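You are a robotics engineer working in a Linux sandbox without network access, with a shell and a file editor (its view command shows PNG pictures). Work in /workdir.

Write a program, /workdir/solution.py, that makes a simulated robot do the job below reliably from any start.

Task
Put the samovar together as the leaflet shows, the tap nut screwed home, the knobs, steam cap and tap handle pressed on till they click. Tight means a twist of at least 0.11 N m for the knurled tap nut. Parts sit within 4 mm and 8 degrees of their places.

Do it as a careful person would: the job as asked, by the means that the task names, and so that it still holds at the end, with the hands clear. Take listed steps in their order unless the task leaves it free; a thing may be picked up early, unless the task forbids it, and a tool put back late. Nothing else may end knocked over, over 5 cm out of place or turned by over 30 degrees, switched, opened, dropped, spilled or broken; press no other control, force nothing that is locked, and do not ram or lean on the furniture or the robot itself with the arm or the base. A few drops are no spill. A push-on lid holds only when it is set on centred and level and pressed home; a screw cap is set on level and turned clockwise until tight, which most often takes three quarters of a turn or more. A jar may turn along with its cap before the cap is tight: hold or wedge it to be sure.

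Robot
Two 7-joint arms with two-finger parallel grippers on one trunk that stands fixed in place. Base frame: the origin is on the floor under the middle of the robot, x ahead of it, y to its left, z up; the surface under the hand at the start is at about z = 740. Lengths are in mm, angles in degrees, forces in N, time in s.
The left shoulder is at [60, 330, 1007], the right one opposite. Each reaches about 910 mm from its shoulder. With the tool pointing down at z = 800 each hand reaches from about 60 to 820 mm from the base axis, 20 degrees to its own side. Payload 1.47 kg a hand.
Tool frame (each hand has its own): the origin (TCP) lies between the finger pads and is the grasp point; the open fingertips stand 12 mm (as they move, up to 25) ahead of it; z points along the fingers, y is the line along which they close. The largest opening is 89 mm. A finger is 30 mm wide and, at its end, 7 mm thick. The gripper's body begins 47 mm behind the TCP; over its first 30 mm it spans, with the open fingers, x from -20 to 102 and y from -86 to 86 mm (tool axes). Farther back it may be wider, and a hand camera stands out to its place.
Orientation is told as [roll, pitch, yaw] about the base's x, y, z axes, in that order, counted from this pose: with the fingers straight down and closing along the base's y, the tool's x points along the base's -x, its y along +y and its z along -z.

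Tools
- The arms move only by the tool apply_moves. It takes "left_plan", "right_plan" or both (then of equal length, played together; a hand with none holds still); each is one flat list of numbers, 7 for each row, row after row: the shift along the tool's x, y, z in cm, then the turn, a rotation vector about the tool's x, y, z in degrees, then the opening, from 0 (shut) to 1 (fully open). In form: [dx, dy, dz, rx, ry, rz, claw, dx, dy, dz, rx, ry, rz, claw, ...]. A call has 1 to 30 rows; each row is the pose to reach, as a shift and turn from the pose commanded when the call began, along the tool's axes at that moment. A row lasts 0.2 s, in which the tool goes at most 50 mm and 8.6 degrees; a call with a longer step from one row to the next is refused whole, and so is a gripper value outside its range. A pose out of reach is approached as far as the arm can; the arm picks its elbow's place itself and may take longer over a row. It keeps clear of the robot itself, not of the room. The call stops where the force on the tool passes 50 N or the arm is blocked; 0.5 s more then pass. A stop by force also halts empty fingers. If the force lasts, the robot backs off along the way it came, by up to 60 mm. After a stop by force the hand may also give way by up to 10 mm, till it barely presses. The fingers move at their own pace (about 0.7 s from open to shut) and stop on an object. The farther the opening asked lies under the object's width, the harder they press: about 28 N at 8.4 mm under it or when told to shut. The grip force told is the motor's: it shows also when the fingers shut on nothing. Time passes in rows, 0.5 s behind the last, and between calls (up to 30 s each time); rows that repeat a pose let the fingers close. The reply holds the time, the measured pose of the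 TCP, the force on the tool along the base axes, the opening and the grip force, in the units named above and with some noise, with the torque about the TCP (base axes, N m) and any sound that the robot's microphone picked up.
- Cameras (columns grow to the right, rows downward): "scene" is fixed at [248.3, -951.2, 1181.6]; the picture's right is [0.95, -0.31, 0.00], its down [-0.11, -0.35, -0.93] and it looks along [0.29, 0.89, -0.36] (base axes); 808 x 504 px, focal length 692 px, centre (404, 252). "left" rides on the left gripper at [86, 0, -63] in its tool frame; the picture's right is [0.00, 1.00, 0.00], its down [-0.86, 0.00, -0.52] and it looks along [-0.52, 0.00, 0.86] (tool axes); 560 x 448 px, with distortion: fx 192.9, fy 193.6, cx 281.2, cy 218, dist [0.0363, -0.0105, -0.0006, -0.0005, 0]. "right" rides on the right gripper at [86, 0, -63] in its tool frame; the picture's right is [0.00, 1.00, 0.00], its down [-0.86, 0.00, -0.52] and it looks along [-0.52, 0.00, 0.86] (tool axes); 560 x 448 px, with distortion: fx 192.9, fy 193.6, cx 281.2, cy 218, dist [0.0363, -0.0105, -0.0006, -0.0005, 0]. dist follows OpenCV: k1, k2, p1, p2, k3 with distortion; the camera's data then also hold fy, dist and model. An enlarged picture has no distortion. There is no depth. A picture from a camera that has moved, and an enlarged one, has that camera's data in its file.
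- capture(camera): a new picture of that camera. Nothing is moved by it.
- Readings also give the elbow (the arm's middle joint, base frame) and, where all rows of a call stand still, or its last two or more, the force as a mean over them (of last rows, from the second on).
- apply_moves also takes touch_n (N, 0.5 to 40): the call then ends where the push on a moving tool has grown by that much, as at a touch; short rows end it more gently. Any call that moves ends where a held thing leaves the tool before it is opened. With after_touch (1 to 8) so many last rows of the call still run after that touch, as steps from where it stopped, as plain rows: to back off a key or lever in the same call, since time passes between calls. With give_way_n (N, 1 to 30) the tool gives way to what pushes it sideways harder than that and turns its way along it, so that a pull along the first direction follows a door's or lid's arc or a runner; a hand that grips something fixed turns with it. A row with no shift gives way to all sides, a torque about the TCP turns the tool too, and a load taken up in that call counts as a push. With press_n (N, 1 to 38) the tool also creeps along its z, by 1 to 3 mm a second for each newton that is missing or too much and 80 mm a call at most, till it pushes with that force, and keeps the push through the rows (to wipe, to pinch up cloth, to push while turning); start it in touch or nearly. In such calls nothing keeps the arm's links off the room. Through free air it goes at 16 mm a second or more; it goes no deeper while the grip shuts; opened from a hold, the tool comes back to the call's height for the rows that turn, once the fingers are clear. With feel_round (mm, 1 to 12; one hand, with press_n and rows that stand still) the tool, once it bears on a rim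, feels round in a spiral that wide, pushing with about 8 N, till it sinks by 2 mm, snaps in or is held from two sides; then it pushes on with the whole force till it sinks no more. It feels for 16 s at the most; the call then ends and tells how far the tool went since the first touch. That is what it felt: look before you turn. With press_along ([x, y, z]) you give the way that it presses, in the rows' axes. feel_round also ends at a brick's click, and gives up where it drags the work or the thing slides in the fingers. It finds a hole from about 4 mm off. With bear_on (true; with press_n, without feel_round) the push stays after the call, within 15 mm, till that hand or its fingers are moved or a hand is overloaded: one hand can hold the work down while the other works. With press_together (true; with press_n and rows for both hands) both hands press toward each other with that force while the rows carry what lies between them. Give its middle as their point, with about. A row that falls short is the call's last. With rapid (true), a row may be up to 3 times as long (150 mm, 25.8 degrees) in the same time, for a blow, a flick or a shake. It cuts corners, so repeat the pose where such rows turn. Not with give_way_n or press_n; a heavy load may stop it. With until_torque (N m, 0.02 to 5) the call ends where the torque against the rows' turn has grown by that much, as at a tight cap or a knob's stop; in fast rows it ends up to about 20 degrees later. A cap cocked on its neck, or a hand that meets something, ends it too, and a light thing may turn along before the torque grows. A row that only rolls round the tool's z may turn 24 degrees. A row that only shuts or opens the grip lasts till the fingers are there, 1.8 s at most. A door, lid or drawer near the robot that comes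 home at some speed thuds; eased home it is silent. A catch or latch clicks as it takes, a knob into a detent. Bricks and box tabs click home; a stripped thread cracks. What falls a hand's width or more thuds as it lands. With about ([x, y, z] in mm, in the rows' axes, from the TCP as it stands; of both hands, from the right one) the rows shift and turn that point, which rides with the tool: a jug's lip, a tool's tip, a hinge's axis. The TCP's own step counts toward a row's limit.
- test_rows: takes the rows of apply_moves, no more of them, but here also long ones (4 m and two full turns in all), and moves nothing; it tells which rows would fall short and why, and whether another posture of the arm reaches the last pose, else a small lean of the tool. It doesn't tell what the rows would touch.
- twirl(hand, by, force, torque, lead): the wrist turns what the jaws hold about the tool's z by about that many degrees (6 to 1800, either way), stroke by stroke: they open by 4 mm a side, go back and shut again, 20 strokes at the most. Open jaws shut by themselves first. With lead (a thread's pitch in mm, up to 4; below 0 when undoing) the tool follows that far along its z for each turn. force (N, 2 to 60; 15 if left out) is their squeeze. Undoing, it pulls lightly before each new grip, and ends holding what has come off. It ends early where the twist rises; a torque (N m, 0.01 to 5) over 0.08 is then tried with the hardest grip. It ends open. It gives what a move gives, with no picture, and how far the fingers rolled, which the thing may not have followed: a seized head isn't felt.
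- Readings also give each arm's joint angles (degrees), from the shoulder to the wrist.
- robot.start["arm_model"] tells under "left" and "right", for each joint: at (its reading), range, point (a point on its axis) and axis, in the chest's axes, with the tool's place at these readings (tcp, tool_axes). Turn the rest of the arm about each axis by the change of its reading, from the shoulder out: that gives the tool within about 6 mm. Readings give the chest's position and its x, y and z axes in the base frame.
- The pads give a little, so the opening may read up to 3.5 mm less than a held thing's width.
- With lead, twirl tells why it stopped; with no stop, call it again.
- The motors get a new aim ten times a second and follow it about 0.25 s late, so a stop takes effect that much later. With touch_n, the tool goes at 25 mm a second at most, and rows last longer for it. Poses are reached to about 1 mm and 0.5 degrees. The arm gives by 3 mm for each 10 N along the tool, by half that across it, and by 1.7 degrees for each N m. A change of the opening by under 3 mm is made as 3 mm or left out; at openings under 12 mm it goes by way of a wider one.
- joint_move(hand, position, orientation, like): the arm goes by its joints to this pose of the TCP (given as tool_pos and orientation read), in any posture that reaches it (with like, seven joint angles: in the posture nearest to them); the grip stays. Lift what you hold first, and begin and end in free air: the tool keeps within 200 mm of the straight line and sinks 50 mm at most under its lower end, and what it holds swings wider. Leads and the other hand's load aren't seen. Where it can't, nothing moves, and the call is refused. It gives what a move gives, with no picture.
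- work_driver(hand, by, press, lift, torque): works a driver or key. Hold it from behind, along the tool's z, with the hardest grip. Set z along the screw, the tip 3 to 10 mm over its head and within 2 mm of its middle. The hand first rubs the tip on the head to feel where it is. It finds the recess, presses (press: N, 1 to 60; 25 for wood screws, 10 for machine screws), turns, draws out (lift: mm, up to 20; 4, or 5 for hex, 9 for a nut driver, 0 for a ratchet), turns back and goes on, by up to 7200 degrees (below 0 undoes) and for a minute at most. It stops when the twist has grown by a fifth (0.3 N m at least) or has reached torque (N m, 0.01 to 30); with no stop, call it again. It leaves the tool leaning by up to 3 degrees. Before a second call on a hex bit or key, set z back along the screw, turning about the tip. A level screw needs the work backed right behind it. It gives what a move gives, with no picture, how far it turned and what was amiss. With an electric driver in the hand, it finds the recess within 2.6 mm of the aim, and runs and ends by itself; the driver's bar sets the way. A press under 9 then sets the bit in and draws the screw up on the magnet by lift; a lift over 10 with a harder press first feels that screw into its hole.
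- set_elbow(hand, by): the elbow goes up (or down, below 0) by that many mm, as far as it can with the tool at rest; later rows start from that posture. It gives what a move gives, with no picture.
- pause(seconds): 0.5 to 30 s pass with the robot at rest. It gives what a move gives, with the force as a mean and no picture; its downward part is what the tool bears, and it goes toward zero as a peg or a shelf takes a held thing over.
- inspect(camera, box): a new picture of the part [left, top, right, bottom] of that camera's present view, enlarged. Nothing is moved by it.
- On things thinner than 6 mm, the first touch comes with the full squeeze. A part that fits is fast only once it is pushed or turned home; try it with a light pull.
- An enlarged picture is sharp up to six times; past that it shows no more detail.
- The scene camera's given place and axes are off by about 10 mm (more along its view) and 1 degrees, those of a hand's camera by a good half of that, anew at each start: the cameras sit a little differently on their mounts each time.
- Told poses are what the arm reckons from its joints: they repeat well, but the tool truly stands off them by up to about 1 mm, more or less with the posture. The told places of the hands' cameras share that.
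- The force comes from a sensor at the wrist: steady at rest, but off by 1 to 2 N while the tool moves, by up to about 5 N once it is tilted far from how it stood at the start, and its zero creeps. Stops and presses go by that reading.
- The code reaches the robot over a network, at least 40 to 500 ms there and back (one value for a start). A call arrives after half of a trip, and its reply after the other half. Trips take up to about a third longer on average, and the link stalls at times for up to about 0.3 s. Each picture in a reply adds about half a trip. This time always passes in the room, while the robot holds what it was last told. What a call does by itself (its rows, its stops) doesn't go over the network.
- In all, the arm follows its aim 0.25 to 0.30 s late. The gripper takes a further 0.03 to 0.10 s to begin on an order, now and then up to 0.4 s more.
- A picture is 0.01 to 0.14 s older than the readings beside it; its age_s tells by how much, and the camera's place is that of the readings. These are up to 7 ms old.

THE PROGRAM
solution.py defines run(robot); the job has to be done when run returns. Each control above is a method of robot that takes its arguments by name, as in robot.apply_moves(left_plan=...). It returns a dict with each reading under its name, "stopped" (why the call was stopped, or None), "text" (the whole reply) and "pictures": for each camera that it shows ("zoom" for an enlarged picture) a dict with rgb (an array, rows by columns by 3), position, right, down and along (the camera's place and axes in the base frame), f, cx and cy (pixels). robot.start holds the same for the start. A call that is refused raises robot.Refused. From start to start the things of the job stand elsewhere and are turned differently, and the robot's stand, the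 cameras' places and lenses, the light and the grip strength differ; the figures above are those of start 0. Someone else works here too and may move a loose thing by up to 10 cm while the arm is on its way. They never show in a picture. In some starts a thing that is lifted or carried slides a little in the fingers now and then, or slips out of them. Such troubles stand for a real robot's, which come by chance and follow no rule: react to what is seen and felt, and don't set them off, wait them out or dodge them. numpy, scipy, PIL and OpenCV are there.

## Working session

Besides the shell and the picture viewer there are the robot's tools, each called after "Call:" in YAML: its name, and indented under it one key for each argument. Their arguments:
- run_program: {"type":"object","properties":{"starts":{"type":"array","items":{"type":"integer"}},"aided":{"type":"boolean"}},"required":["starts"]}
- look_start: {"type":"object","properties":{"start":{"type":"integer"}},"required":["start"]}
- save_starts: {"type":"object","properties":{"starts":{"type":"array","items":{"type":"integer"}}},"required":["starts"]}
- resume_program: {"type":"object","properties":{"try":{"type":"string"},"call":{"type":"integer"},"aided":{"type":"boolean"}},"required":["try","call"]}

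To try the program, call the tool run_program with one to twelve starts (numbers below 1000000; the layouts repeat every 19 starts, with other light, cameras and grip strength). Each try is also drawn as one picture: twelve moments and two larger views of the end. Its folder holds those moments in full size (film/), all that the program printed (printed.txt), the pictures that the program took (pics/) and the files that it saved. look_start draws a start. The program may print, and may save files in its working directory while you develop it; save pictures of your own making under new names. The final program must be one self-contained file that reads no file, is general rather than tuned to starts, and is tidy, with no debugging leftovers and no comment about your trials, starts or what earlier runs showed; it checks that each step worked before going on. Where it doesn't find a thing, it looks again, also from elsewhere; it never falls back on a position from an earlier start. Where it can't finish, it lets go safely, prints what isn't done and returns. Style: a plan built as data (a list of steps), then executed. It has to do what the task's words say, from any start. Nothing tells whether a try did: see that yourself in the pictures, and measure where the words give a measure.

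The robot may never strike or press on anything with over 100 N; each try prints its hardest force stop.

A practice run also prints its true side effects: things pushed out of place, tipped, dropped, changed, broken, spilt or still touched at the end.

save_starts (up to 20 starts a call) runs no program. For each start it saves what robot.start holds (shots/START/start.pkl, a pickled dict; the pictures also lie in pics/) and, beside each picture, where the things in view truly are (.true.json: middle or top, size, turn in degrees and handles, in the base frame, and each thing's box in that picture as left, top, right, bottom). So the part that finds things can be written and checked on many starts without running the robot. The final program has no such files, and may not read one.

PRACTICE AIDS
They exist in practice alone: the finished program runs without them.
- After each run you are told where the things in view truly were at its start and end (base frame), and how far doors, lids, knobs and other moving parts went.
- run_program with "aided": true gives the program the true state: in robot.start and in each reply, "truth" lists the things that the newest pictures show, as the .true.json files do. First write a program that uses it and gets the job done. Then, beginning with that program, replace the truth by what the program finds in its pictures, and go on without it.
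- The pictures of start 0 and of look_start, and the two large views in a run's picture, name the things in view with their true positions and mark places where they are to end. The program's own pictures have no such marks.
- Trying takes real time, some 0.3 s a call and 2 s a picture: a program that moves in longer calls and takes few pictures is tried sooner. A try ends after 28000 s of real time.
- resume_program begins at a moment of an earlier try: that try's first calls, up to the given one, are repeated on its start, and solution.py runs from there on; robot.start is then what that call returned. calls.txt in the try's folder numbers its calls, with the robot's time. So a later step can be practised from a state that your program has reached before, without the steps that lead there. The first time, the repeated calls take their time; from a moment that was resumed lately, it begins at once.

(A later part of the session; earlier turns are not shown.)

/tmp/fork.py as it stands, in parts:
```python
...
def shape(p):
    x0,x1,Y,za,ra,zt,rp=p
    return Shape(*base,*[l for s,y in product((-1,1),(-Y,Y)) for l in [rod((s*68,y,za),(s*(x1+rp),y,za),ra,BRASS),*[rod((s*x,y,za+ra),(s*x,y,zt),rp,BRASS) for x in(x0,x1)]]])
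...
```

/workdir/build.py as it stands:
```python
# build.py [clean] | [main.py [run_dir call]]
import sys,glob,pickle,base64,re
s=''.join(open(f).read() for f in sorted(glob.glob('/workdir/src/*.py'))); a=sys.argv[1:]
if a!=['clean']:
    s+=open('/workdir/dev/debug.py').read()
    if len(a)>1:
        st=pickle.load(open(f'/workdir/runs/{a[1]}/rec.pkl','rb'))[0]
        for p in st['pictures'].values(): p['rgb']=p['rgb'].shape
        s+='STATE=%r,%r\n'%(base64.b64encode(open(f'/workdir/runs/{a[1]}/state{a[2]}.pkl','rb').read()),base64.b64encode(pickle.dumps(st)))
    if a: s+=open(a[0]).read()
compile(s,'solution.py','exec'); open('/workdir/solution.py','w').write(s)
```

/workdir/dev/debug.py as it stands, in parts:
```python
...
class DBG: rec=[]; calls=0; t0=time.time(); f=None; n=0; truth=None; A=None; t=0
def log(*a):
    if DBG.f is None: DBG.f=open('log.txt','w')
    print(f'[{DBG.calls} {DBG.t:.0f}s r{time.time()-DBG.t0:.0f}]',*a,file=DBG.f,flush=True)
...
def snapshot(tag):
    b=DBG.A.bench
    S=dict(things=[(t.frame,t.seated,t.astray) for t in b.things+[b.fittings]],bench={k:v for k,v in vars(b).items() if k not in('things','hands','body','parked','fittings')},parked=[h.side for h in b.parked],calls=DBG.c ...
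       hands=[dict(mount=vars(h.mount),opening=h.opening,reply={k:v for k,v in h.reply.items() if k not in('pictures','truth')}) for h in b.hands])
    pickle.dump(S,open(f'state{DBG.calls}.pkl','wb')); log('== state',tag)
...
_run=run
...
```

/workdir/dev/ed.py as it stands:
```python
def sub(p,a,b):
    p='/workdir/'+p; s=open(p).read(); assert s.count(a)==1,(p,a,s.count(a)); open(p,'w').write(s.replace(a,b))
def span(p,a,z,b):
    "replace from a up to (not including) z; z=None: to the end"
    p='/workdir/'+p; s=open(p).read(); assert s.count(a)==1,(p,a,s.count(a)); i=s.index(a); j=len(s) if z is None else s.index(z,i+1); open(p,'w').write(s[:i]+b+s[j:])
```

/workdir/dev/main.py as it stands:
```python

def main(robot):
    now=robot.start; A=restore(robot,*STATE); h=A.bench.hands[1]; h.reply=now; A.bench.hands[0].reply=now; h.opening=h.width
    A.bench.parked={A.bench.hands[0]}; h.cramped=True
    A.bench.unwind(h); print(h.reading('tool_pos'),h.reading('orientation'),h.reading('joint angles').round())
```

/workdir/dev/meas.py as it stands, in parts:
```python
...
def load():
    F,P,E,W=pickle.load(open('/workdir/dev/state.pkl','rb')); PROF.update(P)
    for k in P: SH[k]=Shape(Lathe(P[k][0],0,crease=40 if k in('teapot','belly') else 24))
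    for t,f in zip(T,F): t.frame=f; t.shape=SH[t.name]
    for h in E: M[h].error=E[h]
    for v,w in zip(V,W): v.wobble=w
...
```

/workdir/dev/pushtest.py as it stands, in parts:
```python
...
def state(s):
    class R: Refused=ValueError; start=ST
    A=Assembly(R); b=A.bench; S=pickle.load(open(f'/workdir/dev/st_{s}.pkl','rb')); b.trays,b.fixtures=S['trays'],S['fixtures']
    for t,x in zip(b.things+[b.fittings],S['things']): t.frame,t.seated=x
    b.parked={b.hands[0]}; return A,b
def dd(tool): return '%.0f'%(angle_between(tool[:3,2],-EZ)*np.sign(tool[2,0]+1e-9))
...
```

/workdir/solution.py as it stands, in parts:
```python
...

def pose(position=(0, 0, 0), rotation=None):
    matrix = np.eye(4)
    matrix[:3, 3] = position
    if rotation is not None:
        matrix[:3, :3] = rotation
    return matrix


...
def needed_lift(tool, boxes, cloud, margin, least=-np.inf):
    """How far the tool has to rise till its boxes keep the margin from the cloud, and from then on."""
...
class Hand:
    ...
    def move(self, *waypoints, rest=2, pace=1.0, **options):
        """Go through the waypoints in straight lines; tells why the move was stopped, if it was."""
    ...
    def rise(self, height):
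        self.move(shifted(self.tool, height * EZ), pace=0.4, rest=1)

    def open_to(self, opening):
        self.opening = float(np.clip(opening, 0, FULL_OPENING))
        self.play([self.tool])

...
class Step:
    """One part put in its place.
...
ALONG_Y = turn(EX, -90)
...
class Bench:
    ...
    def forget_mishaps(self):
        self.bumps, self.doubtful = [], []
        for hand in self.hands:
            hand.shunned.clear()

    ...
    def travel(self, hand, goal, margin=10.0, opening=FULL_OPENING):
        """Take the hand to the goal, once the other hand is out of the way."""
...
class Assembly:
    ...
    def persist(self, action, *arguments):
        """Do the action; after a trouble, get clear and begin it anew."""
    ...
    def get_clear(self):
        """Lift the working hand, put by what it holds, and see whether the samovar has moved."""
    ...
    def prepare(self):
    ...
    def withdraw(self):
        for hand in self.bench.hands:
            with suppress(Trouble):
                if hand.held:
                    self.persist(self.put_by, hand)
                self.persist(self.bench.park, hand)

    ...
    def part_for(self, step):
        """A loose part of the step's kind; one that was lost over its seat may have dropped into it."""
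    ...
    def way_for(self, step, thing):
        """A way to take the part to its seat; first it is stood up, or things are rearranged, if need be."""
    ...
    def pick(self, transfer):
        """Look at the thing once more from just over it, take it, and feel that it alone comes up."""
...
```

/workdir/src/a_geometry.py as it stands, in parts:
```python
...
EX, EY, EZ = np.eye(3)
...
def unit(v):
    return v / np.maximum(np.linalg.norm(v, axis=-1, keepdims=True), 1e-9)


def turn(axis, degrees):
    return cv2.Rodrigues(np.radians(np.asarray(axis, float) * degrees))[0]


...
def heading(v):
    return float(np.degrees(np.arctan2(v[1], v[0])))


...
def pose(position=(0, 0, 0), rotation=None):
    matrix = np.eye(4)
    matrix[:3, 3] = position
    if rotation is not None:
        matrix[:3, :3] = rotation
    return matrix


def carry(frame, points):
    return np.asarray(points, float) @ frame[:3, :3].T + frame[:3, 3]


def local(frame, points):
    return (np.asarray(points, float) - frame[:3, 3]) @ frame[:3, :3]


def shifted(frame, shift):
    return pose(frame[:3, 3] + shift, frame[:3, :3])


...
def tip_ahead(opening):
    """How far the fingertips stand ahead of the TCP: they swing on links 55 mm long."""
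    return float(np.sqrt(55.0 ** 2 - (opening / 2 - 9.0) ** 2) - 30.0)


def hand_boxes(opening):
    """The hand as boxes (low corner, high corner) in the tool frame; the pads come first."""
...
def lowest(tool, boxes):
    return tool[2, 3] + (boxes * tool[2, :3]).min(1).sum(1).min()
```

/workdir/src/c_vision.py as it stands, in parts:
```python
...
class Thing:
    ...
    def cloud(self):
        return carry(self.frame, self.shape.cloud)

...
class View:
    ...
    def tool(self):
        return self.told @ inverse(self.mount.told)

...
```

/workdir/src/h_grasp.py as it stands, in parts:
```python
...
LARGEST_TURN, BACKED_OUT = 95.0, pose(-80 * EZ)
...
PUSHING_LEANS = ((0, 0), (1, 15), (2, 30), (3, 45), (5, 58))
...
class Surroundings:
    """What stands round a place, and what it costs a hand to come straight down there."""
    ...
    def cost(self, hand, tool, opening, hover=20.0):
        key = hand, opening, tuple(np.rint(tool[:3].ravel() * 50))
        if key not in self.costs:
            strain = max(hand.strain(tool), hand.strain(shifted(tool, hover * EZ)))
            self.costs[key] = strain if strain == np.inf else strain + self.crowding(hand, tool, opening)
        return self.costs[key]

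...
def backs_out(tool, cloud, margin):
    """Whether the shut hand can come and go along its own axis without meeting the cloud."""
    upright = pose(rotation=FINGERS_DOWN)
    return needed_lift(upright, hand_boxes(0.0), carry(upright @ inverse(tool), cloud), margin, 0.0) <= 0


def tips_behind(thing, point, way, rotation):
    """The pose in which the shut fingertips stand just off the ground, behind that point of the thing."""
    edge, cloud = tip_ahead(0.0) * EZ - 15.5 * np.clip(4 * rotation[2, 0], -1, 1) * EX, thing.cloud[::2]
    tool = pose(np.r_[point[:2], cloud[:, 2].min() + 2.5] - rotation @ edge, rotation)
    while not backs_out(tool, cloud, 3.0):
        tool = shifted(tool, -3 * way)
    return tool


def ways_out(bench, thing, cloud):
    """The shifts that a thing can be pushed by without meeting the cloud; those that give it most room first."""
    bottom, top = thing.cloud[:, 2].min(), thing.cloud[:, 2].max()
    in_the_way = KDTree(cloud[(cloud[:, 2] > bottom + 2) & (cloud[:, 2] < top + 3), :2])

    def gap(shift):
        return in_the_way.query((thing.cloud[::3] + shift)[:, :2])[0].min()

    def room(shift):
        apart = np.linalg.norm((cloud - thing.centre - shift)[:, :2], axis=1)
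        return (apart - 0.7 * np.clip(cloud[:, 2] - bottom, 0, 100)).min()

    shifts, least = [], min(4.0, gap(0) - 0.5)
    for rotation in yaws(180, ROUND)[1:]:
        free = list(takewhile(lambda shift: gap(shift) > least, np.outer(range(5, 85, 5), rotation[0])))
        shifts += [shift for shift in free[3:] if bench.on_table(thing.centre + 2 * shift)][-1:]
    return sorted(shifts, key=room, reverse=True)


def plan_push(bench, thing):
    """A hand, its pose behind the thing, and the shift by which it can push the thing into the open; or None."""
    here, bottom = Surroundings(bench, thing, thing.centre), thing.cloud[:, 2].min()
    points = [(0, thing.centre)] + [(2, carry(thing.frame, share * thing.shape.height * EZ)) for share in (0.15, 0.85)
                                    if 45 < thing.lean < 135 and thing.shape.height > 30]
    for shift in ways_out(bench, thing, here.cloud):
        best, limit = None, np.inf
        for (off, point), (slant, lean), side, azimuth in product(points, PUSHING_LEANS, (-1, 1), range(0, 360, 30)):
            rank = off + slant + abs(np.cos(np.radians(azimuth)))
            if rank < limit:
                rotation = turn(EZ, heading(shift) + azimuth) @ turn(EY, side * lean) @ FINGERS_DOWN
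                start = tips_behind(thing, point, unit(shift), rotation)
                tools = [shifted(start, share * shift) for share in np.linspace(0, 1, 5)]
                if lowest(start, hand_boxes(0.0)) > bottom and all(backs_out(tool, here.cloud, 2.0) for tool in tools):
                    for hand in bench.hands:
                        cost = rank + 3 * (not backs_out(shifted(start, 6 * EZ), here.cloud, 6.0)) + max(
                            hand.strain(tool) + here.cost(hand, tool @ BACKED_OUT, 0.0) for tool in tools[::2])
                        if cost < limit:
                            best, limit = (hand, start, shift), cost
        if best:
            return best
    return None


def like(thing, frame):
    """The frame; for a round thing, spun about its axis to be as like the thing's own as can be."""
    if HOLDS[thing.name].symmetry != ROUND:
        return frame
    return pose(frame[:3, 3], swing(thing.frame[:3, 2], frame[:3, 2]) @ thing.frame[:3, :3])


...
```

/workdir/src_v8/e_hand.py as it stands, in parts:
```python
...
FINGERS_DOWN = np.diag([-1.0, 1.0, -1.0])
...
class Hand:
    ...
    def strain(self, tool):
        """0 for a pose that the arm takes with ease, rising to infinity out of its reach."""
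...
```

```bash
cd /workdir; export OMP_NUM_THREADS=1; cat > t.py <<'EOF'
exec(open('/workdir/dev/pushtest.py').read())
A,b=state('232'); t=next(t for t in b.things if t.name=='tap cone'); here=Surroundings(b,t,t.centre); B=b.body.frame
W=ways_out(b,t,here.cloud); point=carry(t.frame,.15*46*EZ)
def hit(tool,m=2.):
    P=local(tool,here.cloud); bx=hand_boxes(0)+[[-m],[m]]; bx[:,0,2]=-999
    for k,(lo,hi) in enumerate(bx):
        i=((P>lo)&(P<hi)).all(1)
        if i.any(): return k,local(B,here.cloud[i][0]).round().astype(int).tolist()
for shift in (W[0],W[5]):
  print(shift@B[:3,:3])
  for lean in (30,45,-30,-45):
    for az in range(0,360,30):
        R=turn(EZ,heading(shift)+az)@turn(EY,lean)@FINGERS_DOWN; tool=tips_behind(t,point,unit(shift),R); z=tool[:3,2]@B[:3,:3]
        if z[0]<-.2 and z[1]>-.1: print(lean,az,z,local(B,carry(tool,tip_ahead(0)*EZ)).round(),hit(tool),[ '%.0f/%.0f'%(h.strain(tool),here.cost(h,tool@BACKED_OUT,0.)) for h in b.hands])
EOF
python3 t.py
```

```text
[ 57.52 -55.6   -0.  ]
30 0 [-0.36  0.35 -0.87] [  1. -62.  18.] (0, [11, -60, 61]) ['0/3', '4/10']
30 30 [-0.49  0.12 -0.87] [  0. -70.  18.] (0, [16, -66, 75]) ['0/6', '0/7']
45 0 [-0.51  0.49 -0.71] [ -1. -59.  21.] (4, [21, -57, 61]) ['0/inf', '11/inf']
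45 30 [-0.69  0.17 -0.71] [ -2. -66.  21.] (4, [16, -58, 61]) ['0/inf', '2/6']
-30 180 [-0.36  0.35 -0.87] [  1. -62.  18.] (0, [6, -75, 72]) ['0/3', '6/11']
-30 210 [-0.49  0.12 -0.87] [  0. -70.  18.] (1, [16, -66, 75]) ['0/6', '0/7']
-45 180 [-0.51  0.49 -0.71] [ -1. -59.  21.] (4, [6, -88, 72]) ['0/inf', '11/inf']
-45 210 [-0.69  0.17 -0.71] [ -2. -66.  21.] (5, [16, -58, 61]) ['0/inf', '2/6']
[79.99  1.35  0.  ]
30 0 [-0.5  -0.01 -0.87] [ -0. -88.  18.] (6, [26, -55, 61]) ['1/4', '0/3']
30 300 [-0.26  0.43 -0.87] [  3. -77.  18.] (1, [6, -94, 72]) ['0/2', '6/inf']
30 330 [-0.44  0.24 -0.87] [ -1. -82.  18.] (1, [6, -94, 72]) ['0/1', '4/7']
45 0 [-0.71 -0.01 -0.71] [ -1. -88.  21.] (6, [40, -55, 75]) ['2/inf', '0/4']
45 300 [-0.36  0.61 -0.71] [  2. -79.  21.] (0, [178, -358, 327]) ['3/inf', '13/inf']
45 330 [-0.62  0.34 -0.71] [ -2. -83.  21.] (14, [0, -66, 150]) ['0/9', '10/inf']
-30 120 [-0.26  0.43 -0.87] [  3. -77.  18.] (0, [6, -94, 72]) ['0/2', 'inf/inf']
-30 150 [-0.44  0.24 -0.87] [ -1. -82.  18.] (0, [6, -94, 72]) ['0/1', '4/7']
-30 180 [-0.5  -0.01 -0.87] [ -0. -88.  18.] (7, [26, -55, 61]) ['0/3', '0/3']
-45 120 [-0.36  0.61 -0.71] [  2. -79.  21.] (1, [178, -358, 327]) ['3/inf', '14/inf']
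-45 150 [-0.62  0.34 -0.71] [ -2. -83.  21.] None ['0/9', '10/inf']
-45 180 [-0.71 -0.01 -0.71] [ -1. -88.  21.] (7, [40, -55, 75]) ['2/inf', '0/4']
```

```bash
cd /workdir; export OMP_NUM_THREADS=1; python3 - <<'EOF'
exec(open('/workdir/dev/ed.py').read())
span('src/h_grasp.py','def tips_behind(','def ways_out(','''def tips_behind(thing, point, way, rotation):
    """The pose in which the shut fingertips stand just off the ground, behind that point of the thing."""
    corner, cloud = tip_ahead(0.0) * EZ - np.clip(4 * rotation[2], -1, 1) * [15.5, 6.5, 0], thing.cloud[::2]
    tool = pose(np.r_[point[:2], cloud[:, 2].min() + 2.5] - rotation @ corner, rotation)
    while not backs_out(tool, cloud, 3.0):
        tool = shifted(tool, -3 * way)
    return tool


''')
span('src/h_grasp.py','def plan_push(','def like(thing, frame):','''def push_cost(here, hand, start, shift):
    """What it costs the shut hand to come in along its axis, push by that shift and back out."""
    tools = [shifted(start, share * shift) for share in np.linspace(0, 1, 5)]
    if hand.strain(start) == np.inf or not all(backs_out(tool, here.cloud, 2.0) for tool in tools):
        return np.inf
    tight = not backs_out(shifted(start, 6 * EZ), here.cloud, 6.0)
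    return 3 * tight + max(hand.strain(tool) + here.cost(hand, tool @ BACKED_OUT, 0.0) for tool in tools[::2])


def plan_push(bench, thing):
    """A hand, its pose behind the thing, and the shift by which it can push the thing into the open; or None."""
    here, long = Surroundings(bench, thing, thing.centre), 45 < thing.lean < 135 and thing.shape.height > 30
    points = [(0, thing.centre)] + [(2, carry(thing.frame, end * thing.shape.height * EZ)) for end in (0.1, 0.9)] * long
    for shift in ways_out(bench, thing, here.cloud):
        best, limit = None, np.inf
        for (off, point), (slant, lean), azimuth, spin in product(points, PUSHING_LEANS, range(0, 360, 30),
                                                                  range(0, 360, 90)):
            rotation = turn(EZ, heading(shift) + azimuth) @ turn(EY, lean) @ turn(EZ, spin) @ FINGERS_DOWN
            rank = off + slant + abs(rotation[:, 0] @ unit(shift))
            if rank < limit:
                start = tips_behind(thing, point, unit(shift), rotation)
                for hand in bench.hands if lowest(start, hand_boxes(0.0)) > thing.cloud[:, 2].min() else ():
                    cost = rank + push_cost(here, hand, start, shift)
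                    if cost < limit:
                        best, limit = (hand, start, shift), cost
        if best:
            return best
    return None


''')
EOF
cat > t.py <<'EOF'
exec(open('/workdir/dev/pushtest.py').read())
A,b=state(sys.argv[1]); t=next(t for t in b.things if t.name=={'228':'tap handle','232':'tap cone'}[sys.argv[1]])
t0=time.time(); p=plan_push(b,t); print(time.time()-t0,p and (p[0].side,dd(p[1]),local(b.body.frame,carry(p[1],tip_ahead(0)*EZ)),p[1][:3,2]@b.body.frame[:3,:3],p[1][2,:3],p[2]@b.body.frame[:3,:3]),flush=True)
EOF
timeout 400 python3 t.py 228 & timeout 500 python3 t.py 232; wait; cat dev/droptest2.py
```

```text
_pick2,_rows=Assembly.pick,Hand.rows
def main(robot):
    global ATTEMPTS
    ATTEMPTS=4
    rng=np.random.default_rng(int(abs(sum(robot.start['left_tool_pos']))*10)+int(robot.start['pictures']['scene']['rgb'].sum())%1000); had=set()
    def pick(self,tr):
        tr.hand.left=None; _pick2(self,tr)
        if id(tr.thing) not in had and tr.thing.name in('lid','teapot','tap nut','teapot lid'):
            had.add(id(tr.thing)); tr.hand.left=int(rng.choice([3,4,5,6,7]))
    def rows(self,tools):
        r=_rows(self,tools); k=getattr(self,'left',None)
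        if self.held and k is not None:
            if k<len(tools):
                r=r[:7*k+7]; r+=r[-7:]*6; self.left=None; log('!! TEST drop',self.held.name)
                for j in (k,k+1): r[7*j+6]=min(1,(self.width+12)/FULL_OPENING)
            else: self.left-=len(tools)
        return r
    Assembly.pick,Hand.rows=pick,rows
    A=DBG.A=Assembly(robot); A.prepare(); A.screw=lambda *a:None
    for step in PLAN:
        if step.part in('tap cone','tap nut','fire tube','lid','crown','teapot','strainer','teapot lid'):
            try: A.do(step)
            except Trouble as e:
                print('FAILED',step.part,e); log('!! FAILED',step.part)
                if step.part not in('lid','tap nut'): break
    A.withdraw()Traceback (most recent call last):
  File "/workdir/t.py", line 3, in <module>
    t0=time.time(); p=plan_push(b,t); print(time.time()-t0,p and (p[0].side,dd(p[1]),local(b.body.frame,carry(p[1],tip_ahead(0)*EZ)),p[1][:3,2]@b.body.frame[:3,:3],p[1][2,:3],p[2]@b.body.frame[:3,:3]),flush=True)
                      ~~~~~~~~~^^^^^
  File "/workdir/src/h_grasp.py", line 236, in plan_push
    points = [(0, thing.centre)] + [(2, carry(thing.frame, end * thing.shape.height * EZ)) for end in (0.1, 0.9)] * long
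                                   ~~~~~~~~~~~~~~~~~~~~~~~~~~~~~~~~~~~~~~~~~~~~~~~~~~~~~~~~~~~~~~~~~~~~~~~~~~~~~~~^~~~~~
TypeError: can't multiply sequence by non-int of type 'numpy.bool'
Traceback (most recent call last):
  File "/workdir/t.py", line 3, in <module>
    t0=time.time(); p=plan_push(b,t); print(time.time()-t0,p and (p[0].side,dd(p[1]),local(b.body.frame,carry(p[1],tip_ahead(0)*EZ)),p[1][:3,2]@b.body.frame[:3,:3],p[1][2,:3],p[2]@b.body.frame[:3,:3]),flush=True)
                      ~~~~~~~~~^^^^^
  File "/workdir/src/h_grasp.py", line 236, in plan_push
    points = [(0, thing.centre)] + [(2, carry(thing.frame, end * thing.shape.height * EZ)) for end in (0.1, 0.9)] * long
                                   ~~~~~~~~~~~~~~~~~~~~~~~~~~~~~~~~~~~~~~~~~~~~~~~~~~~~~~~~~~~~~~~~~~~~~~~~~~~~~~~^~~~~~
TypeError: can't multiply sequence by non-int of type 'numpy.bool'
```

```bash
cd /workdir; export OMP_NUM_THREADS=1; python3 - <<'EOF'
exec(open('/workdir/dev/ed.py').read())
span('src/h_grasp.py','    here, long = Surr','    for shift in ways_out(bench, thing, here.cloud):','''    here, points = Surroundings(bench, thing, thing.centre), [(0, thing.centre)]
    if 45 < thing.lean < 135 and thing.shape.height > 30:
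        points += [(2, carry(thing.frame, end * thing.shape.height * EZ)) for end in (0.1, 0.9)]
''')
EOF
timeout 400 python3 t.py 228 & timeout 500 python3 t.py 232; wait
```

```text
1.4528911113739014 ('right', '-30', array([13.74, 76.24, 10.38]), array([ 0.01, -0.5 , -0.87]), array([-0.5 ,  0.  , -0.87]), array([79.97,  2.13,  0.  ]))
14.324157238006592 ('right', '58', array([ -6.02, -81.62,  23.03]), array([-0.82,  0.21, -0.53]), array([ 0.85,  0.  , -0.53]), array([ 77.61, -19.39,  -0.  ]))
```

```bash
cd /workdir; export OMP_NUM_THREADS=1; for s in 224 228 232 225 226 227; do python3 -c "
import json;print($s,json.load(open('runs/032_start$s/pics/000_left.json'))['position'])"; done
python3 - <<'EOF'
import json
P=[json.load(open(f'/workdir/runs/032_start{s}/pics/000_left.json'))['position'] for s in (224,228,232)]
open('/workdir/dev/droptest3.py','w').write('''
NORMAL=%r
_pp=plan_push
def plan_push(b,t):
    t0=time.time(); p=_pp(b,t); log('!! PUSH',t.name,'lean %%.0f'%%t.lean,local(b.body.frame,t.centre),'%%.0fs'%%(time.time()-t0),p and (p[0].side,p[1][2,:3],p[2]@b.body.frame[:3,:3])); return p
def main(robot):
    global ATTEMPTS
    if min(np.abs(np.subtract(robot.start['pictures']['left']['position'],p)).max() for p in NORMAL)<.6: return _run(robot)
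    ATTEMPTS=3
    rng=np.random.default_rng(int(abs(sum(robot.start['left_tool_pos']))*10)+int(robot.start['pictures']['scene']['rgb'].sum())%%1000)
    A=DBG.A=Assembly(robot); A.prepare(); b=A.bench
    for name in rng.permutation(['tap cone','tap nut','knob','steam cap','teapot lid','basket','grip','strainer']):
        if time.time()-DBG.t0>3600: break
        step=Step(name,'body',pose((0,0,175),ALONG_Y if name=='grip' else None),20); snapshot(name)
        try:
            t=A.part_for(step); tr=A.way_for(step,t); A.pick(tr); h=tr.hand
            az=heading(h.shoulder-b.body.frame[:3,3])+rng.uniform(-100,100); r=78+t.shape.radius*.5+rng.uniform(0,8)
            at=b.body.frame[:3,3]+r*turn(EZ,az)[:,0]; b.travel(h,shifted(h.tool,np.r_[at[:2],745+t.shape.height/2+150]-t.centre))
            for dz in range(0,140,5):
                bx=np.vstack([hand_boxes(h.width+14),[[carry(h.hold,t.shape.cloud).min(0),carry(h.hold,t.shape.cloud).max(0)]]])
                if needed_lift(shifted(h.tool,-(dz+5)*EZ),bx,b.cloud(t),2.5,0.)>0: break
            h.move(shifted(h.tool,-dz*EZ),touch_n=6.)
            log('!! TEST drop',name,local(b.body.frame,t.centre)); h.held=None; t.astray=True; h.open_to(h.width+12); h.rise(dz+20)
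        except A.troubles as e:
            log('!! setup failed',name,e)
            with suppress(Trouble): A.get_clear()
            continue
        def again():
            t=A.part_for(step); log('!! lies',name,'lean %%.0f'%%t.lean,local(b.body.frame,t.centre)); return A.way_for(step,t)
        try: A.persist(again); log('!! RECOVERED',name); print('ok',name)
        except Trouble as e: print('FAILED',name,e); log('!! FAILED',name)
        b.forget_mishaps()
    A.withdraw()
'''%P)
EOF
python3 build.py dev/droptest3.py; cp -r src src_v9
```

```text
224 [291.3, 105.3, 1133.9]
228 [299.9, 66.2, 1119.2]
232 [376.7, 6.4, 1153.8]
225 [293.4, 95.8, 1178.7]
226 [286.3, 120.5, 1155.4]
227 [378.5, 9.3, 1136.8]
```

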